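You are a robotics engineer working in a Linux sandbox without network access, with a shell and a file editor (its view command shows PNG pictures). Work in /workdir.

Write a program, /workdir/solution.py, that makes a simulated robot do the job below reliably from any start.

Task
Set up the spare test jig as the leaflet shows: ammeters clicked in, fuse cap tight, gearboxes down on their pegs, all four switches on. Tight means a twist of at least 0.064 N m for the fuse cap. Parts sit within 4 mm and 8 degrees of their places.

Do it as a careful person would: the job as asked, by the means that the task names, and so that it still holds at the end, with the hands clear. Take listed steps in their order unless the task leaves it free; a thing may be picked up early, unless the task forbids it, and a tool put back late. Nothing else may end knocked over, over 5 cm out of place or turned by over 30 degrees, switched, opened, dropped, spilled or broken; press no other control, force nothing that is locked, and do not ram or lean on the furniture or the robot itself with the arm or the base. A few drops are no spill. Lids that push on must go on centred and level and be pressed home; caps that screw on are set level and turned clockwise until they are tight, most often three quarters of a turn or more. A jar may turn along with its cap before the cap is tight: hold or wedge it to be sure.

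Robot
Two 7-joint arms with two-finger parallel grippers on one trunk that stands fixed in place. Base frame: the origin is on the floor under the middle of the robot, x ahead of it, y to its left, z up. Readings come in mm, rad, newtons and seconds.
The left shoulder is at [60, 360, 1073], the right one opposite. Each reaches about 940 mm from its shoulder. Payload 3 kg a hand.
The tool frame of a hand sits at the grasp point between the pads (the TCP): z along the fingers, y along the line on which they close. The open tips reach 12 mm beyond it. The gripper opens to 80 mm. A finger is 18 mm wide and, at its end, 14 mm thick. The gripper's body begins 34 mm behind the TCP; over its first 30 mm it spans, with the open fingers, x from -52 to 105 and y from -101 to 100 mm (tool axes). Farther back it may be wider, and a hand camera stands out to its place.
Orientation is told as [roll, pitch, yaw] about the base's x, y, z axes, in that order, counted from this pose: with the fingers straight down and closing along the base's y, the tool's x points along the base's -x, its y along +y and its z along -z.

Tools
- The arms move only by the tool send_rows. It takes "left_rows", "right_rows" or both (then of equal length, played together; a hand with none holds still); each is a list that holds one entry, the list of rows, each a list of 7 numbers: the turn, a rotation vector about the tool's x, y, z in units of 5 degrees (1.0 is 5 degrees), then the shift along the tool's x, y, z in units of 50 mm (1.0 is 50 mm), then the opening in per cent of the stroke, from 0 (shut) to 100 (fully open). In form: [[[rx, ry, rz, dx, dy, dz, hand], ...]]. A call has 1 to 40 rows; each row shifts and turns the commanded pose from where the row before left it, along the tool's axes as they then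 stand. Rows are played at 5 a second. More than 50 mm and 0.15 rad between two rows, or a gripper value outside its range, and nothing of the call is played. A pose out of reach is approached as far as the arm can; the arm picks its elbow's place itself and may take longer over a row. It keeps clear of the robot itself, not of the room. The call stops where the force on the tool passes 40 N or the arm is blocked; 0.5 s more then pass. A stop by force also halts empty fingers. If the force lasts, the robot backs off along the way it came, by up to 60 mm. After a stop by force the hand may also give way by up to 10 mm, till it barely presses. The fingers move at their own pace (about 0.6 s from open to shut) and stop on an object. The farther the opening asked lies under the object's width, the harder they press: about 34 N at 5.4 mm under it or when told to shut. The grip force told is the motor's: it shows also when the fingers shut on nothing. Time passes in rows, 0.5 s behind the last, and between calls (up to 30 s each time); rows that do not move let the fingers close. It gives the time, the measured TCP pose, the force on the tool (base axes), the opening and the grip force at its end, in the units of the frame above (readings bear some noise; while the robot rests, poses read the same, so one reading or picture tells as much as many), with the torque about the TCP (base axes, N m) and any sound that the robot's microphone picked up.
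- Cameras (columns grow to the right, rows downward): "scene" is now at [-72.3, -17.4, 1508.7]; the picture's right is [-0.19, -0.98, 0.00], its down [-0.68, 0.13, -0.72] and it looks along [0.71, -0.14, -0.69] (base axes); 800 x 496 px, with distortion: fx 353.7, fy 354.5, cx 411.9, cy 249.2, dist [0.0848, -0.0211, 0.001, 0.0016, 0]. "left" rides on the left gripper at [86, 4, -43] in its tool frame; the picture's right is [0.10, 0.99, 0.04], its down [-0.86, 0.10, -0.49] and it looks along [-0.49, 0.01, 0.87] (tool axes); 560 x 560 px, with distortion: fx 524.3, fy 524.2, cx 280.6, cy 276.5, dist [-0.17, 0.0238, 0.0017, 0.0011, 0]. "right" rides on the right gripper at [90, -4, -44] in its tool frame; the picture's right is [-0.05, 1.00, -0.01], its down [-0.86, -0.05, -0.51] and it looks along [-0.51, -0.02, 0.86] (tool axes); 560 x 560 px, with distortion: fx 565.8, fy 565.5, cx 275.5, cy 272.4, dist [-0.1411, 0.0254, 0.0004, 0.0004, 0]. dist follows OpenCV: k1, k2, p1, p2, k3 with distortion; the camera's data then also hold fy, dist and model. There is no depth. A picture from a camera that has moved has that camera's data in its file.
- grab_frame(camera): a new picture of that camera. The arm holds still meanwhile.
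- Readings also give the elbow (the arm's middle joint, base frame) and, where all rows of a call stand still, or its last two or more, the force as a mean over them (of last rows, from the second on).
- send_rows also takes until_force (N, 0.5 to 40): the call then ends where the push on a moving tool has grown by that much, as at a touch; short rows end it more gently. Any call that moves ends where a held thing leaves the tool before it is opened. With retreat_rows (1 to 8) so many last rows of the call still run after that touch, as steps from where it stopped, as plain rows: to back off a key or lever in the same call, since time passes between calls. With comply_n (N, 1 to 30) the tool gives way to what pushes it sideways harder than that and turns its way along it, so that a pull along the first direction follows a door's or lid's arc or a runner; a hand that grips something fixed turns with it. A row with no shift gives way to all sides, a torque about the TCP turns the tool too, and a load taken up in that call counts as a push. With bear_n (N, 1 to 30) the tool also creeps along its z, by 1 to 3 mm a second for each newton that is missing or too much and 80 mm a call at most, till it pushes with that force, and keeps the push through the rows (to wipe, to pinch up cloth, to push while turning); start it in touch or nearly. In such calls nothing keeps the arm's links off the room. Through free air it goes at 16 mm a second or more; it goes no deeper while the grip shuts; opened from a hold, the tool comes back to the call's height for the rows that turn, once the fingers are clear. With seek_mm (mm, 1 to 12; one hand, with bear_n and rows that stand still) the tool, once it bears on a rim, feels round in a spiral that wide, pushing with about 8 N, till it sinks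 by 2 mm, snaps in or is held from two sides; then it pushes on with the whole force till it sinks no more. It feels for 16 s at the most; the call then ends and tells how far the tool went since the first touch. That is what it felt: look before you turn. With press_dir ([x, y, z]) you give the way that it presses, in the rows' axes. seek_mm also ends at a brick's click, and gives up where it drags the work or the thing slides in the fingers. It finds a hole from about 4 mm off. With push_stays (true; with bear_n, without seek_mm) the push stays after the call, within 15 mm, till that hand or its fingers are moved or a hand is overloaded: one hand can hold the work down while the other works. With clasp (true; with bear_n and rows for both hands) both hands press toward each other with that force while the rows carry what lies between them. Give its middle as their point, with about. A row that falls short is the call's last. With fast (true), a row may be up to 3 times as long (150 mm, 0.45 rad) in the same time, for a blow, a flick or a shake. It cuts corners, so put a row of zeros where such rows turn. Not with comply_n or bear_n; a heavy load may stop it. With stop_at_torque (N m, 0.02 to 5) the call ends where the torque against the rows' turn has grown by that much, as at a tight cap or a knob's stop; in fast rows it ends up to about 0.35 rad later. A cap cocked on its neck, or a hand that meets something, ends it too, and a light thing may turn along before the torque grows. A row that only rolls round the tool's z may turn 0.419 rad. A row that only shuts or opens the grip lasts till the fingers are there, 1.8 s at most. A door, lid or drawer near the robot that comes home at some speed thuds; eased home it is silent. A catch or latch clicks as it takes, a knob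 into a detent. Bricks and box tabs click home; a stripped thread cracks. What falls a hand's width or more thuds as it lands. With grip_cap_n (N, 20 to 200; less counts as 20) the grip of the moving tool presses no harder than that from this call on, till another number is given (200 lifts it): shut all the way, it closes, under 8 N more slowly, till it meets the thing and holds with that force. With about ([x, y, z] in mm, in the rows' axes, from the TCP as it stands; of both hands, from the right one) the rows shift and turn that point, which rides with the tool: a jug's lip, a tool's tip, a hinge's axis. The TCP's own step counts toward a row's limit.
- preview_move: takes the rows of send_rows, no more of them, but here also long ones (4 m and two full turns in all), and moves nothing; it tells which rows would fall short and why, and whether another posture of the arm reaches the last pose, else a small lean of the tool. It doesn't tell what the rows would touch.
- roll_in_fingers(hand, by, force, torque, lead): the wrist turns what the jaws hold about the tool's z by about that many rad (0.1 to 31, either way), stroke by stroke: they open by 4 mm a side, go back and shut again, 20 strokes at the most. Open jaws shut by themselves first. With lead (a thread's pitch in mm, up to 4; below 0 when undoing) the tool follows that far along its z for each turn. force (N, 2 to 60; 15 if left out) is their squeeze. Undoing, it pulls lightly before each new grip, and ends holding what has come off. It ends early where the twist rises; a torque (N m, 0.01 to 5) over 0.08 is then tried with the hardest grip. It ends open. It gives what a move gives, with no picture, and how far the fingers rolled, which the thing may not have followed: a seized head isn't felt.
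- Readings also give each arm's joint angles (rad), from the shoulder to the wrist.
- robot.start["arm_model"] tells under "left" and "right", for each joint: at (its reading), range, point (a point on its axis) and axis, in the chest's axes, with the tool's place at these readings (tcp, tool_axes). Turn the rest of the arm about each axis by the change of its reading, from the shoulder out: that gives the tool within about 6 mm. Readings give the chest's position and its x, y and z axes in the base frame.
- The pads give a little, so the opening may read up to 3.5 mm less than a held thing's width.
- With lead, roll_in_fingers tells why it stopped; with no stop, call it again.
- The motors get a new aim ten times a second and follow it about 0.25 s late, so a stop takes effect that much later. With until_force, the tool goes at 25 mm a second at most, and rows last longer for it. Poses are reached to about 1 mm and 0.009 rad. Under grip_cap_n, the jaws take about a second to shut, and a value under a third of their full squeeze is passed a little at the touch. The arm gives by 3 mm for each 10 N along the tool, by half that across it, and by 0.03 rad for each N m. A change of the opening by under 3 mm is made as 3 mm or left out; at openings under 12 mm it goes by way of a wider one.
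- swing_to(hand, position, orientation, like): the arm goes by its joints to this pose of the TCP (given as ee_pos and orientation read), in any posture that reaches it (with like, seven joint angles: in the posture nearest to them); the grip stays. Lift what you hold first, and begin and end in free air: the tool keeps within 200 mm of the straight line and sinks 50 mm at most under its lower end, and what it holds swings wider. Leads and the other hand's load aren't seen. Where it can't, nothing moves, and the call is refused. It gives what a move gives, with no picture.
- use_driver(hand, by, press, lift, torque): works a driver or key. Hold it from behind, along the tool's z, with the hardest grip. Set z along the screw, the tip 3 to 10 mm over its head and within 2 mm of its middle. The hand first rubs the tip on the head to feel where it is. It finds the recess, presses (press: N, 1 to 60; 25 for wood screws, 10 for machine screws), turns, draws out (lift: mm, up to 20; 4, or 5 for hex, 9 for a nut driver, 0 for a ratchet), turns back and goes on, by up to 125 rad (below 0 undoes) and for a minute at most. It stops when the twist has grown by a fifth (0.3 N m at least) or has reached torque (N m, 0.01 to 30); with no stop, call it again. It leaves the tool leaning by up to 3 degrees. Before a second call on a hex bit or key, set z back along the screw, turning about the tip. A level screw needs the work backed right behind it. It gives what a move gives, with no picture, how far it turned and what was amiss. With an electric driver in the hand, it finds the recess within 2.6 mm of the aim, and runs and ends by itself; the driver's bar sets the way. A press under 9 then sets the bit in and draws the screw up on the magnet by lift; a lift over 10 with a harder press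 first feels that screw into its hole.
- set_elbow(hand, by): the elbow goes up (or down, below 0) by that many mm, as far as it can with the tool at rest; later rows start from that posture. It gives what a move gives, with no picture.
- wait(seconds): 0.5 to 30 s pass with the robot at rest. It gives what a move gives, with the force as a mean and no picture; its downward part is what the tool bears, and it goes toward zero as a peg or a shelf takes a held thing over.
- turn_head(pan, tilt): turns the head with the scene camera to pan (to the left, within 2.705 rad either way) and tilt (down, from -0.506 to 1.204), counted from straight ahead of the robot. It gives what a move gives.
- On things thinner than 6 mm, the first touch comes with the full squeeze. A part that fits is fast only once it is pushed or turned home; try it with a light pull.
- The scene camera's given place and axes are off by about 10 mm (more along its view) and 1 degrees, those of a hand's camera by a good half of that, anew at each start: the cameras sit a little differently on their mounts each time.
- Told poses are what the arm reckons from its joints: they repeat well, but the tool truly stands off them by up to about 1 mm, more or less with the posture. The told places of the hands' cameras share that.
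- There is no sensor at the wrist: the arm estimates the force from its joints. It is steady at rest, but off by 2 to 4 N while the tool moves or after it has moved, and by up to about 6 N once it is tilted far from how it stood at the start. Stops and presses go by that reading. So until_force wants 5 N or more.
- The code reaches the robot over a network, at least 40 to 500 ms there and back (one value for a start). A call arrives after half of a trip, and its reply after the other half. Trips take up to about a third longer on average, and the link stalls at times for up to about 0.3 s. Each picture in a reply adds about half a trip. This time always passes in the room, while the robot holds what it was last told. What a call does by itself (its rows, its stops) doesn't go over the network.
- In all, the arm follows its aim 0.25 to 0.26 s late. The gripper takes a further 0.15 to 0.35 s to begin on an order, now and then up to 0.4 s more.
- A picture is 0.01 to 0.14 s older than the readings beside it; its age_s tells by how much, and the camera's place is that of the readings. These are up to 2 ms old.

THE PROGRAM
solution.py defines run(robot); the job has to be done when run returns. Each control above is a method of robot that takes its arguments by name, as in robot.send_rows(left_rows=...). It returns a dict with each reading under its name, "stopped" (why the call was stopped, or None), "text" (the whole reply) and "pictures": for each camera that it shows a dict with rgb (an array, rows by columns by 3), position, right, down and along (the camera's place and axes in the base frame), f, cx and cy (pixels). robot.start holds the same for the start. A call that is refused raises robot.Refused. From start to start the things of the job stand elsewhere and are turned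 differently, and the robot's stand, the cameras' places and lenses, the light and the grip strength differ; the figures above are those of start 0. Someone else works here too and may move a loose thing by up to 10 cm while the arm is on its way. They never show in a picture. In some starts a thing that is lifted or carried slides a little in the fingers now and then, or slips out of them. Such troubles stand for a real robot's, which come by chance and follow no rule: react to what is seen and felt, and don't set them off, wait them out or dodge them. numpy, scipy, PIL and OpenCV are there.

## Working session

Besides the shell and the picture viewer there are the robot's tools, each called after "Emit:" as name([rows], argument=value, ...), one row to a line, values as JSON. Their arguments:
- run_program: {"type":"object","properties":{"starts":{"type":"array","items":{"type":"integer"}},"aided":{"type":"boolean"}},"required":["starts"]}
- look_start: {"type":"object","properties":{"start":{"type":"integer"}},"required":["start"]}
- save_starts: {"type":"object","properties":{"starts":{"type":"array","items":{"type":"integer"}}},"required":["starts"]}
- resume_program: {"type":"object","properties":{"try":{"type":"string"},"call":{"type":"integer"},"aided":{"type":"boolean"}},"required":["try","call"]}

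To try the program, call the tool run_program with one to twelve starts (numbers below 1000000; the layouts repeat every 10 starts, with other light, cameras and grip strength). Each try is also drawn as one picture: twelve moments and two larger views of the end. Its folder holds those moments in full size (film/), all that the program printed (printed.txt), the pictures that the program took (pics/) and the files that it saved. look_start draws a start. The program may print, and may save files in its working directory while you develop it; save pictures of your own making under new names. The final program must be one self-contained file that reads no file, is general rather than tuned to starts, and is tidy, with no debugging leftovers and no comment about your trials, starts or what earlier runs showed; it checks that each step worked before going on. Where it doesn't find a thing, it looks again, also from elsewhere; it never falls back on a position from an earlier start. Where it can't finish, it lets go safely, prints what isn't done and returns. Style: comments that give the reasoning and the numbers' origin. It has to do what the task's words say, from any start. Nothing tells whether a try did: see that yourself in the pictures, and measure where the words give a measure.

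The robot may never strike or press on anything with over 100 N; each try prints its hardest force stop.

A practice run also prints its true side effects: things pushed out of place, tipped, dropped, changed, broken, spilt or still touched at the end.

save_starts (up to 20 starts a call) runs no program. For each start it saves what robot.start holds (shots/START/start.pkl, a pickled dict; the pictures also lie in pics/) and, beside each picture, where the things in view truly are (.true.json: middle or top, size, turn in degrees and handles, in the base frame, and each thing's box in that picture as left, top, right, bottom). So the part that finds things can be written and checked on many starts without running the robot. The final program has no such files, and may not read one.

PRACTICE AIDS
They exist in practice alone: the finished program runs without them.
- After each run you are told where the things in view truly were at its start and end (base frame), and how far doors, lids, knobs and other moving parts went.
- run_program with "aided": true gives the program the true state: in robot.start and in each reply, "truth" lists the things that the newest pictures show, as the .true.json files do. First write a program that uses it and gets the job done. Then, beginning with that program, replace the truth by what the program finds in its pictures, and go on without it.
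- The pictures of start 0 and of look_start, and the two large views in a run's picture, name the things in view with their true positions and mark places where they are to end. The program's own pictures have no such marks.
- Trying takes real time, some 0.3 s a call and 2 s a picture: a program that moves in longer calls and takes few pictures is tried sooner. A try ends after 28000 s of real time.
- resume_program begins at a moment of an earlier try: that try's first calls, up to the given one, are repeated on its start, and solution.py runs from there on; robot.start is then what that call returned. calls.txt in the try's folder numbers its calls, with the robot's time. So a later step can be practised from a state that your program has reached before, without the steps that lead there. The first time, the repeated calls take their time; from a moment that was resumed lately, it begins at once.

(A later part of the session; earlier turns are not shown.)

```bash
cd /workdir && cat src/70_moving.py
```

```text
# ---------------------------------------------------------------------------
# Getting a part from where it lies into a hand that can seat it.
# ---------------------------------------------------------------------------

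# On the scale of Hand.effort, where 2 or 3 is easy.
HANDOVER_COST, SHOVE_COST, PUT_DOWN_COST = 4.0, 14.0, 22.0


def come_and_go(tools):
    """For each working pose: itself, the pose drawn back along the fingers, and the pose lifted."""
    return np.stack([tools, tools @ shift(-STAND_OFF * EZ), shift(STAND_OFF * EZ) @ tools], -3)


def can_pass(giving, taking):
    """For each pair of grasps: whether both hands have room on the part, also with open fingers."""
    fits = angle_between(giving.poses[:, None, :3, 2], taking.poses[:, :3, 2]) > 75
    i, j = np.nonzero(fits)
    between = inverse(giving.poses[i]) @ taking.poses[j]
    room = finger_boxes(taking.openings[j]).at(between).gap(finger_boxes(giving.openings[i]), 4) > 3
    body = HAND_BODY + CAMERA_CASE.at(USUAL_MOUNT).grown(8)
    room[room] = (finger_boxes(taking.openings[j[room]]) + body).at(between[room]).gap(
        finger_boxes(giving.openings[i[room]]) + body, 5) > 4
    fits[i, j] = room
    return fits


class Prospects:
    """What it still costs to seat a part of one kind, for each hand and grasp, by way of handovers."""

    def __init__(self, cell, kind):
        self.cell, self.kind = cell, kind
        grasps = kind.grasps
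        direct = {hand: self.seating(hand, grasps).min((0, 1)) + grasps.costs for hand in cell.hands}
        # Grasps worth passing to: the best that seat the part, and a spread of others in between.
        best = {hand: np.argsort(direct[hand])[:60] for hand in cell.hands}
        self.takes = {hand: grasps[best[hand]] for hand in cell.hands}
        self.values = {hand: direct[hand][best[hand]] for hand in cell.hands}
        spread = np.argsort(grasps.costs + kind.rng.uniform(0, 3, len(grasps)))[:150 if kind.passable else None]
        via = {hand: self.passing(hand, grasps[spread]).min(1) + grasps.costs[spread] for hand in cell.hands}
        self.takes = {hand: grasps[np.r_[best[hand], spread]] for hand in cell.hands}
        self.values = {hand: np.r_[self.values[hand], np.minimum(via[hand], direct[hand][spread])] for hand in cell.hands}

    def seating(self, hand, grasps):
        """The effort of seating with these grasps, by open seat, spin and grasp."""
        kind, obstacles = self.kind, self.cell.obstacles()
        spun, seats = grasps.spun(kind.spins), kind.seats(self.cell.jig)
        costs = [hand.effort(come_and_go(seats[seat] @ spun.poses), spun.openings, obstacles)[0]
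                 for seat in self.cell.open_seats(kind)]
        return np.reshape(costs, (-1, len(kind.spins), len(grasps))) + kind.awkwardness(grasps)

    def passing(self, hand, grasps):
        """The cost from each of these grasps on, if the other hand takes over with each of its own."""
        fits = can_pass(grasps, self.takes[hand.other]) if self.kind.passable else np.zeros((len(grasps), 1), bool)
        return np.where(fits, HANDOVER_COST + self.values[hand.other], np.inf)

    def onward(self, hand, grasps):
        laying = PUT_DOWN_COST + np.minimum(self.kind.ways_down(grasps)[2].min(0), 30)
        return np.min([self.seating(hand, grasps).min((0, 1)), self.passing(hand, grasps).min(1), laying], 0)

    def anew(self, poses):
        """The cost of picking the part up again from each of these poses and seating it."""
        costs, obstacles = np.full(len(poses), PUT_DOWN_COST + 8), self.cell.obstacles()
        for hand in self.cell.hands:
            takes, values = self.takes[hand].spun(self.kind.spins), np.tile(self.values[hand], len(self.kind.spins))
            i, j = np.nonzero((poses[:, 2, :3] @ takes.poses[:, :3, 2].T < -0.5) & np.isfinite(values)
                              & (abs(poses[:, 2, :3] @ takes.poses[:, :3, 1].T) < 0.1)
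                              & (poses[:, 2] @ takes.poses[:, :, 3].T > self.cell.jig.bench + 13))
            efforts = hand.effort(come_and_go(poses[i] @ takes.poses[j]), takes.openings[j], obstacles)[0]
            np.minimum.at(costs, i, efforts + values[j])
        return costs


def last_look(hand, part):
    """Make sure from close by that the part is still there: it may be moved while the arm is on its way."""
    kind, view = hand.cell.as_seen(part), hand.snap()
    T, matches = fit_pose(kind.shape, part.T, [view], (3, 2, 1), hand.cell.hiders(part), trust(part.T, 0.35, 0.4))
    share, worth = agreement(matches, 0.9)
    note("  last look", share, worth, kind.difference(T, part.T))  #DEV
    show("last", [view], [(kind.shape, T)])  #DEV
    if worth > 10 and (share < 0.4 or kind.difference(T, part.T) > 3.5):
        raise Setback(f"the {kind.name} isn't where it was")
    part.T = T


def see_load(hand, views, loyalty=0.0):
    """Measure how the part sits in the fingers; it may have turned as they shut, or slid since.

    The views are the other hand's. The hand's own camera sees too little of the part to search
    with, but it fixes the depth that they leave open. Another hold than the expected one has to fit
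    better by `loyalty`. Gives whether the pictures bear the measure out.
    """
    hand.check_load()
    part, kind, tool, own = hand.load, hand.load.kind, hand.tool, hand.snap()
    expected, hiders, fingers = tool @ hand.load_pose, hand.cell.hiders(), finger_boxes(hand.width).at(tool)
    pinch = Boxes.spanning([(-8, 8, -1, 1, -9, 11)]).at(tool)

    def doubt(poses):
        boxes = kind.boxes.at(poses)
        return (np.minimum(kind.difference(poses, expected), 25) / 400
                + np.maximum(abs(boxes.gap(fingers)) - 3, 0) / 50 + np.maximum(boxes.gap(pinch), 0) / 12)

    def refined(T):
        for reaches in ((5, 4, 3), (3, 2, 1.2)):
            T, matches = fit_pose(kind.shape, T, views + [own], reaches, hiders, trust(T, 1, 2))
        return T, agreement(matches, 1.0)[0] - doubt(T[None])[0]

    T, share = refined(expected)
    note("  load", len(views), share, kind.difference(T, expected))  #DEV
    # Where that is in doubt, first slides from the expected hold are tried, then all holds of this width.
    misfit = abs(kind.grasps.widths - hand.width)
    for enough, holds, count, wobble in ((0.65 + (kind.difference(T, expected) > 3), hand.load_pose[None], 4000, 0.15),
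                                         (0.6, inverse(kind.grasps.poses[misfit < misfit.min() + 3]), 30000, 0.02)):
        if share < enough:
            slides = kind.rng.normal(size=(count, 6)) * [7, 1, 7, wobble, 0.4, wobble] * kind.rng.uniform(0.2, 1.5, (count, 1))
            searched = narrow_in(kind, nudged(tool, slides) @ kind.rng.choice(holds, count), views, hiders, doubt, 12)
            other_T, other_share = refined(searched[0])
            if other_share > share + loyalty * (share > 0.42):
                T, share = other_T, other_share
            note("    searched", share, searched[1], kind.difference(T, expected))  #DEV
    show("load", views + [own], [(kind.shape, T)])  #DEV
    clear = share > 0.42 + min(kind.difference(T, expected), 5) / 60
    if clear:
        hand.load_pose = inverse(tool) @ T
    part.T = tool @ hand.load_pose
    return clear


def side_view(hand, part, unlike=()):
    """A list with this hand's picture of a part that the other hand works on; empty if it gets none."""
    away = part.middle - hand.arm.shoulder
    view = hand.look_at(part.middle, 160 + 1.6 * part.kind.size,
                        np.degrees(np.arctan2(away[1], away[0])) - 20 * hand.arm.side, 25, unlike, part)
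    return [view] if view else []


def measure_load(hand, loyalty=0.0):
    """The other hand looks at the load from two sides, and from more as long as it isn't clear how it sits."""
    part = hand.load
    part.T = hand.tool @ hand.load_pose
    views = side_view(hand.other, part)
    for _ in range(3):
        views += side_view(hand.other, part, views)
        if views and see_load(hand, views, loyalty):
            return
    raise Setback(f"it isn't clear how the {part.kind.name} sits in the fingers")


def tightness(hands, obstacles, tools, openings):
    """Like Hand.effort, for the better hand, but it goes on growing where a pose can't be taken."""
    near = obstacles.near(tools[:, :3, 3].mean(0), 260)
    cost = squeeze(np.max([hand.arm.slack(tools) for hand in hands], 0), 4, 10)
    for T in (tools, tools @ shift(-STAND_OFF * EZ)):
        cost += squeeze(finger_boxes(openings).at(T).gap(near, 5), 1.3, 5) + squeeze(USUAL_BODY.at(T).gap(near, 15), 4, 15)
    arm_cost, hopeful = np.full(len(tools), 40.0), cost < 30
    for hand in hands:
        q, strain = hand.arm.solve(tools[hopeful])
        strain += squeeze(hand.arm.link_boxes(q).gap(obstacles), 12, 40)
        arm_cost[hopeful] = np.minimum(arm_cost[hopeful], strain)
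    return cost + arm_cost


class Pick:
    """The best way to pick a part up: hand, grasp, posture and cost; the cost is inf if there is none."""

    def __init__(self, cell, part, prospects=None, also=Boxes(), makeshift=False):
        self.part, self.cost, self.effort = part, np.inf, np.inf
        kind, obstacles = part.kind, cell.obstacles(part) + also
        if kind.boxes.at(shift(np.outer((12, 25), EZ)) @ part.T).gap(cell.things(part)).min() < -7:
            return  # something lies on it
        grasps = (kind.makeshifts(part.T, partial(tightness, cell.hands, obstacles)) if makeshift
                  else kind.grasps.spun(kind.spins))
        for hand in cell.hands:
            costs, postures = hand.effort(come_and_go(part.T @ grasps.entries), grasps.openings, obstacles)
            costs += grasps.costs + part.grudge(part.T @ grasps.entries)
            order = np.argsort(costs)
            if not makeshift:  # of grasps that differ only by a spin, the easiest will do
                order = first_of_each(order, order % len(kind.grasps))
            best = order[np.isfinite(costs[order])][:240]
            if len(best):
                totals = costs[best] + (0.7 * prospects.onward(hand, grasps[best]) if prospects else 0)
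                if totals.min() < self.cost:
                    k = best[totals.argmin()]
                    self.cost, self.effort, self.hand = totals.min(), costs[k], hand
                    self.grasp, self.posture = grasps[k], postures[k]

    def carry_out(self):
        hand, part, grasp = self.hand, self.part, self.grasp
        note("PICK", part.kind.name, jig_xy(hand.cell, part), hand.name, self.cost, self.effort, grasp.entries[:3, 1:].T, grasp.widths, grasp.openings)  #DEV
        part.failed_tools.append(part.T @ grasp.entries)
        hand.grip(grasp.openings)
        hand.travel(part.T @ grasp.entries @ shift(-STAND_OFF * EZ), self.posture)
        last_look(hand, part)
        hand.reach_in(part.T @ grasp.entries)
        hand.take(part, grasp)
        hand.lift_clear()
        hand.check_load()
        part.failed_tools.pop()


def unease(cell, kind, poses):
    """How badly a part would lie at these poses: far off, or near the bench's edges."""
    middles = apply(poses, kind.centre)
    x, y, _ = np.moveaxis(apply(inverse(cell.jig.T), middles), -1, 0)
    far = np.min([norm((middles - hand.arm.shoulder)[..., :2], axis=-1) for hand in cell.hands], 0)
    return np.maximum(far - 680, 0) / 25 + np.maximum(60 - y, 0) / 15 + np.maximum(abs(x) - 480, 0) / 10


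class Shove:
    """The best way to slide a part into the open, pushed from behind or drawn by its top.

    It is done with the shut tips, or with one finger of the open hand, which reaches farther sideways.
    """

    WAYS, LENGTHS = apply(turn(EZ, np.arange(0, 360, 3)), EX), np.arange(0, 161, 10.0)

    def __init__(self, cell, part, also=Boxes()):
        self.cell, self.part, self.effort = cell, part, np.inf
        self.obstacles = cell.obstacles(part) + also
        kind = part.kind
        T = max(part.T @ kind.spins, key=lambda T: T[2, 1])
        on_bench = kind.lowest(T) < cell.jig.bench + 3
        self.gains = self.slide_gains(on_bench)
        self.spots, normals = apply(T, kind.skin[0]), kind.skin[1] @ T[:3, :3].T
        from_middle = (self.spots - part.middle) * [1, 1, 0] / kind.size
        self.off_line = abs(np.cross(EZ, self.WAYS) @ from_middle.T)
        # Pressed onto the holder or the tray, a part would take them along.
        self.on_top = (normals[:, 2] > 0.93) & (norm(from_middle, axis=1) < 0.6) & on_bench
        self.facing = np.where(self.on_top[:, None], EZ, normals)
        behind = (self.WAYS @ normals.T < -0.8) & (self.off_line < 0.4) & kind.passable
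        self.touches = np.argwhere((self.on_top | behind) & (self.gains.max(1) > 1)[:, None])
        for hand in cell.hands:
            if len(self.touches) and norm(part.middle - hand.arm.shoulder) < 1030:
                self.try_with(hand)

    def slide_gains(self, on_bench):
        """How much better the part lies after a slide, by way and length; 0 where it would run into something."""
        cell, part, kind = self.cell, self.part, self.part.kind
        around = cell.hiders(part) + (cell.tray.grown([-5, -5, 30]) if on_bench else Boxes())
        poses = shift(self.WAYS[:, None] * self.LENGTHS[:, None]) @ part.T
        gaps = kind.boxes.at(poses).gap(around, 60)
        costs = unease(cell, kind, poses) - 1.5 * np.sqrt(np.maximum(gaps, 0)) + self.LENGTHS / 200
        free = np.minimum.accumulate(gaps, 1) > np.minimum(gaps[:, :1], 2) - 3
        if kind.roll:  # it would roll away sideways
            free[abs(self.WAYS @ part.T[:3, 2]) < 0.9] = False
        return np.where(free, costs[:, :1] - costs, 0)

    def strokes(self, stems, changes):
        """For touches and fingers (stems) with leans, yaw and length (changes): path, opening and cost.

        A path comes to 3 mm short of the spot with the tip's leading face, edge or corner, and then slides it.
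        """
        (way, spot), finger = self.touches[stems // 3].T, stems % 3 - 1
        length, facing = np.round(changes[:, 3]).astype(int), self.facing[spot]
        tools = pose(rotation(changes[:, :3] * [1, 1, 0])) @ turn(EZ, changes[:, 2]) @ pose(TOOL_DOWN)
        toward, halves = -(facing[:, None] @ tools[:, :3, :3])[:, 0], [9, 14, 11.5] - np.outer(7 * abs(finger), EY)
        leading = np.clip(toward / 0.3, -1, 1) * halves
        back = (abs(toward) * halves - toward * leading).sum(1, keepdims=True)
        tools = shift(self.spots[spot] + back * facing) @ tools @ shift(-leading - np.outer(finger * (STROKE / 2 + 7), EY))
        track = np.linspace(0, self.WAYS[way] * self.LENGTHS[length, None], 6, axis=1)
        costs = (2 * (self.gains.max() - self.gains[way, length]) + 20 * (self.gains[way, length] < 0.3)
                 + 3 * ~self.on_top[spot] + 4 * self.off_line[way, spot] + 3 * norm(changes[:, :2], axis=1) + abs(finger))
        paths = np.concatenate([come_and_go(shift(3 * facing) @ tools), shift(track) @ tools[:, None]], 1)
        return paths, STROKE * abs(finger), costs

    def try_with(self, hand):
        rng, own = self.part.kind.rng, self.part.kind.boxes.at(self.part.T)

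        def clearance(paths, openings):
            return np.min([(finger_boxes(openings) + hand.body).at(paths[:, 0] @ shift(-back * EZ)).gap(own, 3)
                           for back in (0, 15, 35)], 0)

        def cost_of(stems, changes):
            paths, openings, costs = self.strokes(stems, changes)
            return (costs + squeeze(clearance(paths, openings), 1.2, 2.5)
                    + np.max([tightness([hand], self.obstacles, paths[:, k], openings) for k in (3, 5, 6, 8)], 0))

        low, high = np.array([(-0.9, 0.9), (-0.9, 0.9), (-200, 200), (1, len(self.LENGTHS) - 1)]).T
        stems, changes = evolve(rng, rng.integers(3 * len(self.touches), size=9000), rng.uniform(low, high, (9000, 4)),
                                low, high, cost_of)
        paths, openings, costs = self.strokes(stems, changes)
        efforts, postures = hand.effort(paths, openings, self.obstacles)
        efforts += np.where(clearance(paths, openings) > 1, SHOVE_COST + costs + self.part.grudge(paths[:, 0]), np.inf)
        k = efforts.argmin()
        if efforts[k] < self.effort:
            self.effort, self.hand, self.posture, self.opening = efforts[k], hand, postures[k], openings[k]
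            self.path, self.by_top = inverse(self.part.T) @ paths[k], self.on_top[self.touches[stems[k] // 3, 1]]

    def carry_out(self):
        hand, part = self.hand, self.part
        note("SHOVE", part.kind.name, jig_xy(hand.cell, part), hand.name, self.effort, (part.T @ (self.path[-1] - self.path[3]))[:3, 3], self.by_top, self.opening, (part.T @ self.path[0])[:3, 2])  #DEV
        part.failed_tools.append(part.T @ self.path[0])
        hand.grip(self.opening)
        hand.travel(part.T @ self.path[1], self.posture)
        last_look(hand, part)
        path = part.T @ self.path
        hand.reach_in(path[0])
        if self.by_top:  # the rubber tips hold better on the part than the part does on the bench
            hand.glide(shift(-12 * EZ) @ hand.tool, step=2, until_force=6)
            track = shift((hand.tool - path[3])[:3, 3]) @ path[3:]
            hand.glide(hand.tool, *track, step=6.5, bear_n=6, press_dir=hand.downward)
        else:
            hand.glide(*path[3:], step=4, until_force=14)
        part.T = shift((hand.tool - path[3])[:3, 3] * [1, 1, 0]) @ part.T
        hand.lift_clear()


def best_way(cell, part, prospects=None, also=Boxes()):
    """A neat pick if there is an easy one; else the least awkward of that, a makeshift pick and a shove."""
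    way = Pick(cell, part, prospects, also)
    if way.effort > 9:
        way = min(way, Pick(cell, part, prospects, also, makeshift=True), key=lambda pick: pick.cost)
    if way.effort > SHOVE_COST + 4:
        way = min(way, Shove(cell, part, also), key=lambda way: way.effort)
    return way


def fetch(cell, parts):
    """Pick up the easiest of these parts, or slide it to where it can be picked up."""
    efforts = [Pick(cell, part).effort + 3 * part.tries for part in parts]
    if min(efforts) > 9 and len(parts) > 1:
        efforts = [min(best_way(cell, part).effort, 60) + 3 * part.tries for part in parts]
    part = parts[np.argmin(efforts)]
    part.tries += 1
    cell.inspect(part)
    if part in cell.parts:
        way = best_way(cell, part, Prospects(cell, part.kind))
        if not np.isfinite(way.effort):
            raise Setback(f"no way to get at the {part.kind.name}")
        way.carry_out()


def meeting_pose(giver, take):
    """A pose for the part, low over the bench, at which both arms are at ease: (pose, postures) or None."""
    cell, taker, kind, count = giver.cell, giver.other, giver.load.kind, 6000
    attitudes = pose(Rotation.random(count, random_state=kind.rng).as_matrix()) @ shift(-kind.centre)
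    obstacles, here = cell.obstacles().grown(15), apply(giver.tool @ giver.load_pose, kind.centre)

    def rated(stems, changes):
        poses = nudged(cell.jig.T, changes) @ attitudes[stems]
        gives, takes, places = poses @ inverse(giver.load_pose), poses @ take.poses, apply(poses, kind.centre)
        costs = 1.5 * cell.jig.fall_risk(places) + norm(places - here, axis=1) / 250
        costs[(np.minimum(giver.arm.slack(gives), taker.arm.slack(takes)) < 25) | (kind.boxes.at(poses).gap(obstacles) < 15)] = np.inf
        q_give, q_take = np.zeros((2, len(poses), 7))
        for hand, paths, opening, q in ((giver, come_and_go(gives), giver.width, q_give),
                                        (taker, takes[:, None] @ shift(np.outer((0, -LOOK_OFF), EZ)), take.openings, q_take)):
            ok = np.isfinite(costs)
            efforts, q[ok] = hand.effort(paths[ok], opening, obstacles)
            costs[ok] += efforts
        ok = np.isfinite(costs)
        arms = giver.arm.link_boxes(q_give[ok]), taker.arm.link_boxes(q_take[ok])
        room = np.minimum(arms[0].gap(taker.body.at(takes[ok]) + arms[1]), arms[1].gap(giver.body.at(gives[ok])))
        costs[ok] += np.where(room > 35, 0.1 * ((q_give[ok] - giver.joints) ** 2).sum(1), np.inf)
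        return costs, poses, q_give, q_take

    low, high = np.array([(-450, 450), (60, 190), (90, 330)] + [(-0.7, 0.7)] * 3).T
    costs, *meetings = rated(*evolve(kind.rng, np.arange(count), kind.rng.uniform(low, high, (count, 6)), low, high,
                                     lambda *guesses: rated(*guesses)[0], 500))
    k = costs.argmin()
    note("  meeting", apply(inverse(cell.jig.T) @ meetings[0][k], kind.centre), costs[k])  #DEV
    return [item[k] for item in meetings] if np.isfinite(costs[k]) else None


def hand_over(giver, take, meeting):
    taker, part = giver.other, giver.load
    T, q_give, q_take = meeting
    note("HANDOVER to", taker.name, take.poses[:3, 1:].T, take.widths)  #DEV
    giver.travel(T @ inverse(giver.load_pose), q_give)
    taker.grip(take.openings)
    taker.travel(T @ take.poses @ shift(-LOOK_OFF * EZ), q_take)
    if not see_load(giver, [taker.snap()]):
        measure_load(giver)
        raise Setback(f"the {part.kind.name} needed a closer look")
    tool = part.T @ take.poses
    giving = (finger_boxes(giver.width + 8) + giver.body).at(giver.tool)
    if apart(part.T, T)[1] > 15 or taker.boxes().at(tool).gap(giving) < 0.5:
        raise Setback(f"the {part.kind.name} has slid too far for this handover")
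    taker.reach_in(tool)
    taker.take(part, take, tolerance=3.5)
    giver.let_go()
    taker.check_load()


def put_down(hand, prospects=None):
    """Lay the load on a free spot of the bench, so that it is easy to take anew."""
    cell, part, kind, count = hand.cell, hand.load, hand.load.kind, 5000
    rng, obstacles = kind.rng, cell.obstacles()
    stands, tools, way_costs = kind.ways_down(hand.grasp)
    ways = rng.choice(np.argsort(way_costs[:, 0])[:8], count)
    places = apply(cell.jig.T, rng.uniform([-540, 20, 0], [540, 330, 0], (count, 3)))
    spots = shift(places) @ turn(EZ, rng.uniform(0, 360, count))
    poses, lying = spots @ tools[ways, 0] @ hand.load_pose, spots @ stands[ways]
    rolled = shift(np.multiply.outer([0, -kind.roll, kind.roll], np.cross(lying[:, :3, 2], EZ))) @ poses
    gaps = kind.boxes.at(rolled).gap(cell.hiders() + cell.tray + cell.seat_boxes(cell.ammeter).grown(60), 50)
    costs, postures = hand.effort(come_and_go(spots @ tools[ways, 0]), hand.width + 10, obstacles)
    costs += (unease(cell, kind, rolled).max(0) + (50 - gaps.mean(0)) ** 2 / 200 + np.where(gaps[0] > 5, 0, np.inf)
              + 2 * way_costs[ways, 0])
    best = np.argsort(costs)[:60]
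    if prospects:
        costs[best] += prospects.anew(lying[best])
    k = best[costs[best].argmin()]
    if not np.isfinite(costs[k]):
        raise Setback(f"no place to put the {kind.name} down")
    note("PUT DOWN", apply(inverse(cell.jig.T), poses[k, :3, 3]), poses[k, 2, :3], costs[k], gaps[:, k])  #DEV
    hand.travel(shift(STAND_OFF * EZ) @ poses[k] @ inverse(hand.load_pose), postures[k])
    with suppress(Setback):  # even a part that can't be made out has to go down somehow
        measure_load(hand)
    hand.check_load()
    tool = poses[k] @ inverse(hand.load_pose)
    if (finger_boxes(hand.width) + hand.body).at(shift(3 * EZ) @ tool).gap(obstacles) < 0:
        raise Setback(f"the {kind.name} has slid in the fingers")
    hand.glide(shift(30 * EZ) @ tool, shift(-8 * EZ) @ tool, step=4, step_angle=0.06, until_force=6)
    part.T, part.handlings, part.failed_tools = hand.tool @ hand.load_pose, 0, []
    hand.let_go()
```

```bash
cd /workdir && cat src/50_hand.py
```

```text
# ---------------------------------------------------------------------------
# Moving: one hand with its arm and camera.
# ---------------------------------------------------------------------------

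STAND_OFF = 50.0  # a hand comes and goes straight along its fingers over this length
LOOK_OFF = 85.0  # from this far back its camera sees the whole of what it is about to take


class Setback(Exception):
    """A step didn't work; the caller looks again and tries anew."""


def squeeze(gap, least, easy):
    """A cost for a narrow gap: none where it is easy, 3 at the least that will do, and steeply more under that."""
    return np.where(gap < least, 6 + 3 * (least - gap), 3 * (np.maximum(easy - gap, 0) / (easy - least)) ** 2)


class Hand:
    def __init__(self, cell, name):
        self.cell, self.name = cell, name
        start = cell.robot.start
        self.arm = Kinematics(start["arm_model"][name], start["chest position"])
        self.camera = Camera()
        self.told_mounts = [inverse(self.tool) @ told_pose(start["pictures"][name])]
        self.opening = min(self.width, STROKE)
        self.load = None  # the part in the fingers
        self.load_pose = None  # its pose in tool axes
        self.load_cost = 0.0  # and how poor the hold on it is
        # Beside the head camera's view of the bench and out of the other arm's way.
        self.rest = pose(TOOL_DOWN, self.arm.shoulder + [320, self.arm.side * 200, 50])

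    @property
    def other(self):
        return next(hand for hand in self.cell.hands if hand is not self)

    def reading(self, what):
        return np.array(self.cell.readings[f"{self.name}_{what}"], float)

    @property
    def tool(self):
        return pose(Rotation.from_euler("xyz", self.reading("orientation")).as_matrix() @ TOOL_DOWN,
                    self.reading("ee_pos"))

    @property
    def joints(self):
        return self.reading("joint angles")

    @property
    def width(self):
        return float(self.reading("gripper_width"))

    @property
    def force(self):
        return self.reading("contact_force")

    @property
    def downward(self):
        return (-self.tool[2, :3]).tolist()

    @property
    def grasp(self):
        return Grasps(inverse(self.load_pose)[None], np.array([self.width]), np.array([self.load_cost]))

    @property
    def told_mount(self):
        mean = np.mean(self.told_mounts, 0)
        return frame(mean[:3, 2], mean[:3, 0], mean[:3, 3])

    @property
    def mount(self):
        """The camera's pose in tool axes."""
        return self.told_mount @ self.camera.correction

    @property
    def body(self):
        """The hand without its fingers, in tool axes."""
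        return HAND_BODY + CAMERA_CASE.at(self.mount)

    def boxes(self):
        """The hand as it is now, with its load, in tool axes."""
        boxes = finger_boxes(self.width) + self.body
        return boxes + self.load.kind.boxes.at(self.load_pose) if self.load else boxes

    def room_taken(self):
        return self.boxes().at(self.tool) + self.arm.link_boxes(self.joints)

    def effort(self, paths, openings, obstacles):
        """How awkward it is to work along short paths (n x steps x 4 x 4); inf where it can't be done.

        It adds up the arm's strain and the lack of room, and also gives the posture at the first step.
        """
        cost, postures = np.zeros(len(paths)), np.zeros((len(paths), 7))
        openings, places = np.broadcast_to(openings, cost.shape), paths[..., :3, 3].reshape(-1, 3)
        cost[(self.arm.slack(paths) < 2).any(1)] = np.inf
        if not np.isfinite(cost).any():
            return cost, postures
        middle, extent = places.mean(0), norm(np.ptp(places, axis=0))

        def charge(gap, least, easy):
            return np.where(gap < least, np.inf, squeeze(gap, least, easy))

        for step in range(paths.shape[1]):
            weight = 0.1 if step else 1
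            ok = np.isfinite(cost)
            cost[ok] += weight * charge(finger_boxes(openings[ok]).at(paths[ok, step]).gap(
                obstacles.near(middle, extent + 90), 5), 1, 5)
            ok = np.isfinite(cost)
            cost[ok] += weight * charge(self.body.at(paths[ok, step]).gap(obstacles.near(middle, extent + 200), 15), 3, 15)
            ok = np.isfinite(cost)
            q, strain = self.arm.solve(paths[ok, step], postures[ok] if step else None, 20)
            cost[ok] += weight * (strain + charge(self.arm.link_boxes(q).gap(obstacles), 10, 40))
            if not step:
                postures[ok] = q
        return cost, postures

    # -- rows ---------------------------------------------------------------

    def play(self, rows, **options):
        return self.cell.call("send_rows", **{self.name + "_rows": [rows]}, **options)

    def glide(self, *path, start=None, step=40.0, step_angle=0.12, **options):
        """Move in straight lines through the poses. Gives why it stopped, or None.

        Rows count from the pose last commanded. That is taken to be the measured one, which takes
        out the arm's errors as it goes; where the hand is held off its aim, `start` tells it.
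        """
        rows, T = [], self.tool if start is None else start
        for goal in path:
            spin, way = rotation_vector(inverse(T) @ goal), goal[:3, 3] - T[:3, 3]
            count = int(max(norm(way) / step, norm(spin) / step_angle)) + 1
            for k in range(count):
                R = T[:3, :3] @ rotation(spin * k / count)
                rows.append(np.r_[np.degrees(spin) / count / 5, way @ R / count / 50,
                                  100 * self.opening / STROKE].tolist())
            T = goal
        for first in range(0, len(rows), 40):
            stopped = self.play(rows[first:first + 40], **options)["stopped"]
            if stopped:
                return stopped
        return None

    def hold_still(self, rows=1, **options):
        return self.play([[0, 0, 0, 0, 0, 0, 100 * self.opening / STROKE]] * rows, **options)

    def grip(self, opening, **options):
        self.opening = float(np.clip(opening, 0, STROKE))
        self.hold_still(**options)

    def settle_at(self, T, tolerance=0.35):
        """Friction leaves the TCP, or the load's foot, up to 1 mm off; small further shifts take that out."""
        point = self.load_pose[:3, 3] if self.load else np.zeros(3)
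        for share in (1, 0.7, 0.5):
            miss = apply(T, point) - apply(self.tool, point)
            if norm(miss) < tolerance:
                break
            self.glide(shift(share * miss) @ self.tool)

    # -- taking and letting go ----------------------------------------------

    def reach_in(self, T):
        """Bring the fingers to a pose along their length; if they run into something they come out again."""
        entry = self.tool
        stopped = (self.glide(T @ shift(-STAND_OFF * EZ), step=15, step_angle=0.06)
                   or self.glide(T, step=5, until_force=9))
        note("  reach", stopped, (inverse(T) @ self.tool)[:3, 3], apart(T, self.tool)[1], self.force)  #DEV
        if apart(self.tool, T)[0] > 4:
            self.glide(entry, step=10)
            raise Setback("the fingers met something on the way in")
        if not stopped:
            self.settle_at(T, 0.6)

    def take(self, part, grasp, tolerance=9.0):
        """Shut the fingers; they have the part if they stop at about its width."""
        self.grip(0)
        note("  shut", self.width, grasp.widths, self.reading("gripper_force"), self.force)  #DEV
        if abs(self.width - grasp.widths) > tolerance:
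            self.grip(grasp.openings)
            self.glide(self.tool @ shift(-STAND_OFF * EZ), step=12)
            raise Setback(f"the fingers didn't get the {part.kind.name} properly")
        self.load, self.load_cost = part, grasp.costs
        self.load_pose = inverse(self.tool) @ part.T @ grasp.entries @ inverse(grasp.poses)

    def check_load(self):
        if self.load and "left the tool" in str(self.cell.readings.get("stopped")):
            self.hold_still(5)  # the fingers take a second to shut on nothing
        if self.load and self.width < 3:
            part, self.load = self.load, None
            self.cell.parts.remove(part)
            self.cell.lost_track = True
            raise Setback(f"the {part.kind.name} slipped out of the fingers")

    def lift_clear(self):
        """Rise by the way that leaves the most room, drawing in where the arm is stretched.

        From under an overhang the hand first slips aside. A load that won't come free is let go where it lay.
        """
        T, boxes = self.tool, self.boxes()
        obstacles = (self.cell.obstacles() + self.other.room_taken()).near(T[:3, 3], 300)
        inward = unit((self.arm.shoulder - T[:3, 3]) * [1, 1, 0])
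        rises = 65 * unit([EZ, EZ - T[:3, 2], -T[:3, 2], EZ + 0.3 * inward, *(EZ + 0.4 * np.r_[T[:3, :2].T, -T[:3, :2].T])])
        bearings, slopes, lengths = grid(np.arange(0, 360, 20), (0, 20, 45), (15, 35))
        slips = np.r_[[np.zeros(3)], apply(turn(EZ, bearings) @ turn(EY, -slopes), EX) * lengths[:, None]]
        slips, rises = np.repeat(slips, len(rises), 0), np.tile(rises, (len(slips), 1))
        ways = np.concatenate([np.linspace(0, slips, 5, axis=1), np.linspace(slips + rises / 10, slips + rises, 7, axis=1)], 1)
        paths = shift(ways) @ T
        gaps = boxes.at(paths).gap(obstacles, 10)
        # The boxes are coarse, so only an overlap beyond the one at the start counts as a snag.
        costs = (30 * np.maximum(min(gaps[0, 0], 0) - gaps.min(1) - 1.5, 0) + 100 * slips.any(1) + norm(slips, axis=1)
                 - (gaps + np.minimum(self.arm.slack(paths), 20) / 4)[:, 5:].sum(1))
        for _ in range(4):
            k = costs.argmin()
            note("  lift", slips[k], rises[k], gaps[k], costs[k])  #DEV
            if not self.glide(*paths[k, [4, 5, 6, -1]], step=5, until_force=27):  # a plug holds with up to 25 N
                return
            self.check_load()
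            self.glide(T, step=5, until_force=12)
            costs += 300 * np.maximum(1 - angle_between(ways[:, 5], ways[k, 5]) / 60, 0)
        if self.load:
            self.let_go()
        raise Setback("something held the hand down")

    def let_go(self):
        self.grip(self.width + 10)
        self.load = None
        self.glide(self.tool @ shift(-STAND_OFF * EZ), step=10)

    # -- free air -----------------------------------------------------------

    def room_at(self, q, obstacles):
        """Least gap between the obstacles and this arm with hand and load, for postures q."""
        return (self.boxes().at(self.arm.forward(q)[0]) + self.arm.link_boxes(q)).gap(obstacles)

    def load_places(self, q):
        return apply(self.arm.forward(q)[0] @ self.load_pose, self.load.kind.centre)

    def stations(self, start, goal):
        """Postures to go by: both ends, each raised or drawn back, some high places, and for a load some low ones."""
        ends = np.array([start, goal])
        tools, likes = [], []
        for T, q in zip(self.arm.forward(ends)[0], ends):
            inward = unit((self.arm.shoulder - T[:3, 3]) * [1, 1, 0])
            moves = [-60 * T[:3, 2], -140 * T[:3, 2], 70 * EZ, 120 * EZ + 60 * inward, 200 * EZ + 150 * inward,
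                     100 * EZ + 150 * self.arm.side * EY]
            tools, likes = tools + list(shift(moves) @ T), likes + [q] * len(moves)
        if self.load:
            between, jig = np.linspace(start, goal, 5), self.cell.jig
            places = self.load_places(between)
            for q, place, x in zip(between, places, np.linspace(*apply(inverse(jig.T), places[[0, -1]])[:, 0], 5)):
                moves = [jig.point(x, 100, height) - place for height in (110, 170, 210)]
                tools, likes = tools + list(shift(moves) @ self.arm.forward(q)[0]), likes + [q] * len(moves)
        found, strain = self.arm.solve(np.array(tools), np.array(likes), 0.5)
        rest = self.arm.solve(self.rest)[0][0]
        return np.array([start, goal, *found[np.isfinite(strain)], rest, (2 * rest + start + goal) / 4])

    def route(self, start, goal, obstacles):
        """Postures that lead clear from start to goal by straight swings of the joints, or None.

        Legs are checked only once they lie on the shortest way.
        """
        nodes = self.stations(start, goal)
        nodes = nodes[np.r_[True, True, self.room_at(nodes[2:], obstacles) > 20]]
        lengths = abs(nodes[:, None] - nodes).max(2) + 0.6
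        # 25 mm all along, and 12 at a pinch; near an end the gap may shrink to what it is there.
        needs = np.r_[np.minimum(self.room_at(nodes[:2], obstacles) - 2, 25), np.full(len(nodes) - 2, 25.0)]
        checked = set()
        while True:
            total, before = dijkstra(lengths, indices=0, return_predecessors=True)
            if not np.isfinite(total[1]):
                return None
            order = [1]
            while order[0]:
                order.insert(0, before[order[0]])
            for a, b in zip(order, order[1:]):
                if (a, b) in checked:
                    continue
                q = np.linspace(nodes[a], nodes[b], int(lengths[a, b] * 20))
                room, from_ends = self.room_at(q, obstacles), abs(q - q[[0, -1], None]).max(2)
                wished, least = (np.minimum((needs[[a, b], None] + growth * from_ends).min(0), most)
                                 for growth, most in ((80, 25), (10, 12)))
                if (room < least).any():
                    lengths[a, b] = lengths[b, a] = np.inf
                lengths[a, b] += max((wished - room).max(), 0)
                if self.load:  # it is carried low, and over the middle of the bench
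                    places = self.load_places(q)
                    lengths[a, b] += self.cell.jig.fall_risk(places[1:]) @ norm(np.diff(places, axis=0), axis=1) / 300
                checked.add((a, b))
                break
            else:
                return nodes[order]

    def swing(self, q, splits=3):
        """Swing the joints straight to q. Gives why it stopped, or None.

        swing_to takes a way of its own if the tool would stray 200 mm from the straight line or sink
        50 mm under its ends; such a swing goes in halves, so that the way stays the one that was checked.
        """
        tools = self.arm.forward(np.linspace(self.joints, q, 12))[0]
        places, T = tools[:, :3, 3], tools[-1]
        line = np.linspace(places[0], places[-1], len(places))
        if norm(places - line, axis=1).max() < 180 and places[:, 2].min() > line[:, 2].min() - 40:
            orientation = Rotation.from_matrix(T[:3, :3] @ TOOL_DOWN).as_euler("xyz")
            with suppress(Setback):
                return self.cell.call("swing_to", hand=self.name, position=T[:3, 3].tolist(),
                                      orientation=orientation.tolist(), like=q.tolist())["stopped"]
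        if not splits:
            return "the robot finds no way"
        return self.swing((self.joints + q) / 2, splits - 1) or self.swing(q, splits - 1)

    def travel(self, T, near=None):
        """Go through free air to the pose T, in a posture like `near`. An idle other hand makes way."""
        goal, strain = self.arm.solve(T, self.joints if near is None else near, 0.15 if near is None else 3.0)
        if not np.isfinite(strain[0]):
            raise Setback("a pose is out of reach")

        def way(least):
            if self.room_at(goal[0], self.other.room_taken()) > least:
                return self.route(self.joints, goal[0], self.cell.obstacles() + self.other.room_taken())
            return None

        if self.other.load or self.other.resting or T is self.rest:
            stations = way(8)
        elif (stations := way(28)) is None:
            self.other.park()
            stations = way(8)
        if stations is None and self.room_at(self.joints, self.cell.obstacles() + self.other.room_taken()) < 20:
            self.lift_clear()
            stations = way(8)
        if stations is None:
            raise Setback("no clear way to a pose")
        for q in stations[1:]:
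            stopped = self.swing(q)
            self.check_load()
            if stopped:
                raise Setback(f"stopped on the way: {stopped}")
        distance, angle = apart(self.tool, T)
        if distance > 6 or angle > 3:
            raise Setback("the arm fell short of a pose")

    @property
    def resting(self):
        return apart(self.tool, self.rest)[0] < 20

    def park(self):
        if not self.resting:
            self.travel(self.rest)

    # -- pictures -----------------------------------------------------------

    def snap(self):
        picture = self.cell.robot.grab_frame(camera=self.name)["pictures"][self.name]
        self.told_mounts.append(inverse(self.tool) @ told_pose(picture))
        fingers = [finger_boxes(hand.width).grown(2).at(hand.tool) for hand in self.cell.hands]
        other = self.other
        return View(picture, self.camera,
                    fingers[0] + fingers[1] + other.body.grown(3).at(other.tool) + other.arm.link_boxes(other.joints))

    def look_at(self, target, distance, bearing, dip, unlike=(), part=None):
        """A picture of the target from as near the wished side as the arm gets with a free sight.

        bearing is the direction of view about z and dip its slope, in degrees. It keeps away from
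        the directions of the views in `unlike` and from those in which `part` is partly hidden.
        Gives None if there is no such place.
        """
        bearings, dips, distances, rolls = grid(bearing + np.arange(-75, 76, 15), np.arange(10, 86, 7.5),
                                                distance * np.array([0.85, 1, 1.25, 1.6]), (-40, 0, 40))
        sights = turn(EZ, bearings) @ turn(EY, dips)
        along = sights[:, :3, 0]
        cameras = frame(along, sights[:, :3, 1], target - along * distances[:, None]) @ turn(EZ, rolls)
        wished = (turn(EZ, bearing) @ turn(EY, dip))[:3, 0]
        cost = (12 * np.arccos(np.clip(along @ wished, -1, 1)) + 10 * abs(np.log(distances / distance))
                + abs(rolls) / 20 + abs(bearings - bearing) / 60)
        for view in unlike:
            cost += 30 * np.maximum(0.6 - np.arccos(np.clip(along @ unit(target - view.eye), -1, 1)), 0)
        tools = cameras @ inverse(self.mount)
        obstacles = self.cell.obstacles() + self.other.room_taken().grown(30 if self.other.load else 0)
        hiders = self.cell.fixtures() + self.other.body.at(self.other.tool) + self.other.arm.link_boxes(self.other.joints)
        for length in np.unique(distances):
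            beam = Boxes.spanning([(-8, 8, -8, 8, 0, length - 45)]).at(cameras[distances == length])
            cost[distances == length] += 15 * (beam.gap(hiders, 1) < 0)
        if part:
            hiders += self.cell.things(part) + finger_boxes(self.other.width + 2).at(self.other.tool)
            spots = apply(part.T, (part.kind.skin[0][::12] * 4 + part.kind.centre) / 5)
            sights, which = np.unique(along.round(6), axis=0, return_inverse=True)
            cost += 20 * np.array([hiders.screen(target - distance * sight, spots).mean() for sight in sights])[which.ravel()]
        q, strain = self.arm.solve(tools, self.joints)
        best = np.argsort(cost + strain)[:200]
        best = best[np.isfinite(strain[best])]
        for k in best[self.room_at(q[best], obstacles) > 30][:3]:
            try:
                self.travel(tools[k], q[k])
                return self.snap()
            except Setback:
                continue
        return None
```

```bash
cd /workdir && cat src/80_seating.py src/85_finishing.py src/90_main.py
```

```text
# ---------------------------------------------------------------------------
# Seating the parts.
# ---------------------------------------------------------------------------

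SEAT_TOLERANCE = 3.5  # the task allows 4 mm; the pictures measure to about half a millimetre


def lower_into(hand, seat):
    """Line the load up over its seat by both hands' cameras and lower it. Gives whether it is seen to be in."""
    part, kind, obstacles = hand.load, hand.load.kind, hand.cell.obstacles()
    hover = kind.hover * kind.scale

    def over(height):
        return shift(height * EZ) @ seat @ inverse(hand.load_pose)

    def posture():
        cost, postures = hand.effort(come_and_go(over(0))[None], hand.width + 10, obstacles)
        if not np.isfinite(cost[0]):
            raise Setback(f"the {kind.name} has slid too far in the fingers")
        return postures[0]

    hand.travel(over(hover + 25), posture())
    measure_load(hand)
    posture()
    if hand.glide(over(hover + 15), over(hover), step=5, step_angle=0.05, until_force=8):
        return False
    hand.settle_at(over(hover))
    for _ in range(3):
        hand.glide(shift(-(hand.tool - over(-6))[2, 3] * EZ) @ hand.tool, step=3, until_force=7)
        note("  lowered", (inverse(seat) @ hand.tool @ hand.load_pose)[:3, 3], hand.force)  #DEV
        if (hand.tool - over(0))[2, 3] < 3 or apart(hand.tool, over(0))[0] > hover:
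            break
        hand.hold_still(2, bear_n=8, seek_mm=3, press_dir=hand.downward)
    # The tool's own depth would also be right if the part had slid up between the fingers.
    # But a part in its seat shows less of itself, and fits many a wrong pose nearly as well.
    if not see_load(hand, [hand.other.snap()], 0.22) or kind.difference(part.T, seat) > SEAT_TOLERANCE:
        with suppress(Setback):
            measure_load(hand, 0.22)
    hand.check_load()
    note("  in", (inverse(seat) @ part.T)[:3, 3], kind.difference(part.T, seat))  #DEV
    return hand.load is part and kind.difference(part.T, seat) < SEAT_TOLERANCE


def click_in(hand):
    """Press the ammeter home, harder each time, till it is heard to snap. Push fits take up to about 25 N."""
    for force in (18, 26, 32):
        if not hand.cell.clicked:
            hand.glide(shift(-25 * EZ) @ hand.tool, step=1.5, until_force=force)
            note("  pressed", force, hand.tool[2, 3], hand.force)  #DEV


def check_seat(cell, part, views):
    """A part that neither these views nor closer ones show in its seat counts as loose again."""
    kind = part.kind

    def shown_by(views):
        T, sure = settle(kind, part.T, views, cell.hiders(part)) if views else (part.T, 0)
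        note("  SEATED", kind.name, part.seat, len(views), sure, (inverse(part.T) @ T)[:3, 3], kind.difference(T, part.T))  #DEV
        show("seat", views, [(kind.shape, T)])  #DEV
        return sure > kind.sure_enough - 0.1 and kind.difference(T, part.T) < SEAT_TOLERANCE

    if not shown_by(views) and not shown_by(cell.look_round(part, 200 + 1.8 * kind.size, (-35, 0, 35), 50)):
        part.seat = None


def seat_load(hand, number, spin):
    cell, part, kind = hand.cell, hand.load, hand.load.kind
    seat = kind.seats(cell.jig)[number] @ kind.spins[spin]
    note("SEAT", kind.name, number, hand.name, (seat @ inverse(hand.load_pose))[:3, 2])  #DEV
    cell.heard = ""
    seated = lower_into(hand, seat)
    if kind is cell.ammeter:
        if seated:
            click_in(hand)
        seated = cell.clicked
    if not seated:
        height = (seat @ inverse(hand.load_pose) - hand.tool)[2, 3] + kind.hover * kind.scale + 25
        hand.glide(shift(height * EZ) @ hand.tool, step=6)
        raise Setback(f"the {kind.name} didn't go into its seat")
    hand.let_go()
    part.T, part.handlings = seat, 0
    if kind is not cell.ammeter or cell.clicked:
        part.seat = number
        check_seat(cell, part, [hand.snap(), hand.other.snap()])


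def advance(hand, prospects):
    """Take the load one step on: into a seat, to the other hand, or down on the bench for a new grip."""
    part = hand.load
    part.handlings += 1
    seating = prospects.seating(hand, hand.grasp)[..., 0] + hand.load_cost
    passing = prospects.passing(hand, hand.grasp)[0]
    note("options", seating.min(1), passing.min())  #DEV
    if part.handlings <= 7:
        for k in np.argsort(passing + part.kind.rng.uniform(0, 0.5, len(passing)))[:8]:
            take = prospects.takes[hand.other][k]
            meeting = passing[k] < min(seating.min(), PUT_DOWN_COST) and meeting_pose(hand, take)
            if meeting:
                return hand_over(hand, take, meeting)
        if seating.min() < PUT_DOWN_COST + 3 * part.tries:
            hand.load_cost += 4  # a hold that fails here is soon given up
            seat, spin = np.unravel_index(seating.argmin(), seating.shape)
            return seat_load(hand, hand.cell.open_seats(part.kind)[seat], spin)
    return put_down(hand, prospects)


def walled_in(cell, kind, cleared):
    """The loose parts that could hardly be got at any more once all of this kind are seated.

    `cleared` keeps the places at which parts have been found to be in no such danger.
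    """
    walls, urgent = cell.seat_boxes(kind), []
    for part in [part for other in cell.kinds for part in cell.loose(other) if not cell.holds(part)]:
        if walls.distances(part.middle).min() < 150 and norm(part.middle - cleared.get(part, 0)) > 5:
            later = best_way(cell, part, also=walls).effort
            now = best_way(cell, part).effort if later > 12 else later
            if later >= now + 5 and part.tries < (9 if np.isfinite(now) else 2):
                urgent.append(part)
            elif np.isfinite(now):
                cleared[part] = part.middle
    return urgent


def install(cell, kind):
    """Seat all parts of one kind. Each round does one step and starts from what is seen and held then."""
    setbacks, last_survey, cleared = 0, cell.surveys + 7, {}
    for _ in range(30 + 15 * len(cell.open_seats(kind))):
        if not cell.open_seats(kind) or cell.surveys > last_survey:
            break
        checkpoint(cell)  #DEV
        try:
            hand, urgent = cell.carrier, walled_in(cell, kind, cleared)
            if hand and hand.load.kind is kind and not urgent:
                advance(hand, Prospects(cell, kind))
            elif hand:
                put_down(hand, Prospects(cell, hand.load.kind))
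            elif cell.loose(kind) and setbacks < 4 and not cell.lost_track:
                fetch(cell, urgent or cell.loose(kind))
            else:
                cell.search()
            setbacks = 0
        except Setback as setback:
            print(f"Trying again: {setback}.")
            note("SETBACK", setback)  #DEV
            setbacks += 1
    if cell.open_seats(kind):
        raise Setback(f"no way was found to seat every {kind.name}")


# ---------------------------------------------------------------------------
# Screwing the cap tight, and the switches.
# ---------------------------------------------------------------------------

def easiest(cell, paths, opening, obstacles, extra_costs=0):
    """The hand and the path (of n x steps x 4 x 4) that take the least effort: hand, number and posture."""
    efforts = {hand: hand.effort(paths, opening, obstacles) for hand in cell.hands}
    hand = min(cell.hands, key=lambda hand: (efforts[hand][0] + extra_costs).min())
    k = (efforts[hand][0] + extra_costs).argmin()
    if not np.isfinite(efforts[hand][0][k]):
        raise Setback("no hand has room there")
    note("  easiest", hand.name, efforts[hand][0][k], paths[k, 0, :3, 2])  #DEV
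    return hand, k, efforts[hand][1][k]


def tighten(cell, cap):
    """Turn the cap clockwise, stroke by stroke. Gives whether it came to stand firm.

    The last bay's post leaves the palm only a part of a turn, and a little more if the hand leans.
    The wrist's torque reading scatters by about 0.07 N m, as much as the twist asked for. So the
    strokes stop at 0.22 N m, and only four in a row that stop short count as tight. Under the light
    grip the pads slip soon after that, which spares the thread; it firms up if no stop comes.
    """
    hub, knob = cell.jig.at(*NECK, NECK_TOP + 11), 20.7 * cell.jig.scale
    starts, leans, strokes = grid(np.arange(0, 360, 5), np.arange(-30, 31, 5), (30, 45, 60, 75))
    tools = hub @ turn(EZ, starts) @ turn(EY, leans) @ pose(TOOL_DOWN) @ shift(-5 * EZ)
    arcs = turn(EZ, -strokes[:, None] * np.linspace(0, 1, 6), hub[:3, 3]) @ tools[:, None]
    hand, k, posture = easiest(cell, np.concatenate([come_and_go(tools), arcs[:, 1:]], 1), knob + 11,
                               cell.obstacles(cap), abs(leans) / 8 + 600 / strokes)
    hand.grip(knob + 11)
    hand.travel(tools[k] @ shift(-STAND_OFF * EZ), posture)
    hand.reach_in(tools[k])
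    firm, total, cut_short = False, 0, []
    while not firm and total < 7 * 360:
        hand.grip(0, grip_cap_n=24 if total < 3 * 360 else 34)
        gripped, before = abs(hand.width - knob) < 4, hand.tool
        stopped = gripped and hand.glide(*arcs[k, 1:], start=arcs[k, 0], stop_at_torque=0.22)
        turned = apart(hand.tool, before)[1]
        cut_short = cut_short[-3:] + [turned] if stopped else []
        firm = len(cut_short) == 4 and sum(cut_short) < 100
        total += max(turned, 15)
        note("  stroke", hand.width, turned, bool(stopped), hand.force)  #DEV
        hand.grip(knob + 11, grip_cap_n=200)
        if not gripped:
            break
        hand.glide(*arcs[k, min(int(5 * turned / strokes[k]), 4)::-1], start=None if stopped else arcs[k, -1])
    hand.glide(tools[k] @ shift(-STAND_OFF * EZ), step=12)
    note("TIGHT", firm, total)  #DEV
    return firm


def fit_cap(cell):
    """The cap counts as fitted once it has been felt to come tight and is then seen upright in its neck."""
    for _ in range(4):
        install(cell, cell.cap)
        cap, tight = next(part for part in cell.parts if part.kind is cell.cap), False
        with suppress(Setback):
            tight = tighten(cell, cap)
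        cap.T = cell.jig.at(*NECK, NECK_TOP + 1.9)
        check_seat(cell, cap, [])
        if tight and cap.seat is not None:
            return
    raise Setback("the fuse cap didn't come tight")


def push_lever(cell, pivot):
    """Push a switch's lever to the back with the shut tips' leading edge. Gives whether it went over."""
    spot = pivot @ shift(16 * cell.jig.scale * EZ)  # on the upright lever, 6 mm under its tip
    yaws, leans, rolls = grid(np.arange(-30, 31, 10), np.arange(15, 66, 5), (0, 180))
    tools = spot @ turn(EZ, yaws) @ turn(EX, leans) @ shift([0, -9, 11.5]) @ turn(EZ, rolls + 90) @ pose(TOOL_DOWN)
    back = spot[:3, 1]
    paths = np.concatenate([come_and_go(shift(-18 * back) @ tools), (shift(6 * back) @ tools)[:, None]], 1)
    hand, k, posture = easiest(cell, paths, 0, cell.obstacles().without(spot[:3, 3]), abs(yaws) / 6 + abs(leans - 35) / 15)
    hand.grip(0)
    hand.travel(paths[k, 1], posture)
    hand.reach_in(paths[k, 0])
    # The edge meets the lever 8 mm before the spot when it is off, and at the spot when it is on.
    # A switch takes up to about 25 N, and the arm gives by up to 0.3 mm for each of them.
    for force in (12, 20, 28, 34):
        hand.glide(shift((4 + 0.3 * force) * back) @ tools[k], step=1, until_force=force)
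        over = (hand.tool - tools[k])[:3, 3] @ back > -2
        note("SWITCH", force, (hand.tool - tools[k])[:3, 3] @ back)  #DEV
        if over:
            break
    hand.glide(paths[k, 0], paths[k, 1], step=12)
    return over


def lever_leans_back(cell, pivot):
    """How much better (-1 to 1) a side view fits the lever on than off; 0 if there is no such view."""
    spot = apply(pivot, 10 * EZ)
    hand = cell.onlooker(spot)
    view = hand.look_at(spot, 190, cell.jig.bearing - 60 * hand.arm.side, 30)
    if not view:
        return 0
    lever, hiders = Shape(lever_solids(), cell.jig.scale, 1.0), cell.hiders().without(spot)
    on, off = (agreement([Edges(lever, pivot @ turn(EX, lean), view, 1.5, hiders)], 1.0)[0] for lean in (-16, 16))
    note("  lever", on, off)  #DEV
    show("lever", [view], [(lever, pivot @ turn(EX, -16))])  #DEV
    return on - off


def switch_on(cell):
    """Each switch counts as on once the finger has felt it go over and a picture doesn't gainsay that."""
    for number, x in enumerate(BAYS, 1):
        pivot = cell.jig.at(*SWITCH_PIVOT + x * EX)
        for _ in range(3):
            with suppress(Setback):
                if push_lever(cell, pivot) and lever_leans_back(cell, pivot) > -0.25:
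                    break
        else:
            raise Setback(f"switch {number} didn't stay on")


# ---------------------------------------------------------------------------
# The job.
# ---------------------------------------------------------------------------

def look_over(cell):
    """Survey the bench; where that fails, twice more from other sides."""
    for swerve in (0, 20):
        with suppress(Setback):
            return cell.survey(swerve)
    return cell.survey(-20)


def check_over(cell):
    """Before the power goes on, every part is looked at once more, and set right if it has been disturbed."""
    views = []
    for hand in cell.hands:
        hand.other.park()
        views += cell.tour(hand, JIG_STOPS)
    for part in cell.parts:
        check_seat(cell, part, best_views(views, part.middle, 0.7 * part.kind.size, cell.hiders(part)))
    install(cell, cell.ammeter)
    if cell.open_seats(cell.cap):
        fit_cap(cell)
    install(cell, cell.gearbox)


def stand_back(cell):
    """Put down whatever is still held, and take both hands away from the bench."""
    for _ in range(4):
        for hand in cell.hands:
            with suppress(Setback):
                if hand.load:
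                    put_down(hand)
                hand.park()


def run(robot):
    cell = Cell(robot)
    steps = [("finding the jig and its parts", lambda: look_over(cell)),
             ("clicking the ammeters in", lambda: install(cell, cell.ammeter)),
             ("screwing the fuse cap tight", lambda: fit_cap(cell)),
             ("setting the gearboxes on their pegs", lambda: install(cell, cell.gearbox)),
             ("checking the parts over", lambda: check_over(cell)),
             ("switching on", lambda: switch_on(cell))]
    try:
        while steps:
            steps[0][1]()
            steps.pop(0)
    except Setback as setback:
        print(f"Giving up: {setback}. Not done: {', '.join(name for name, _ in steps)}.")
    finally:
        stand_back(cell)
```

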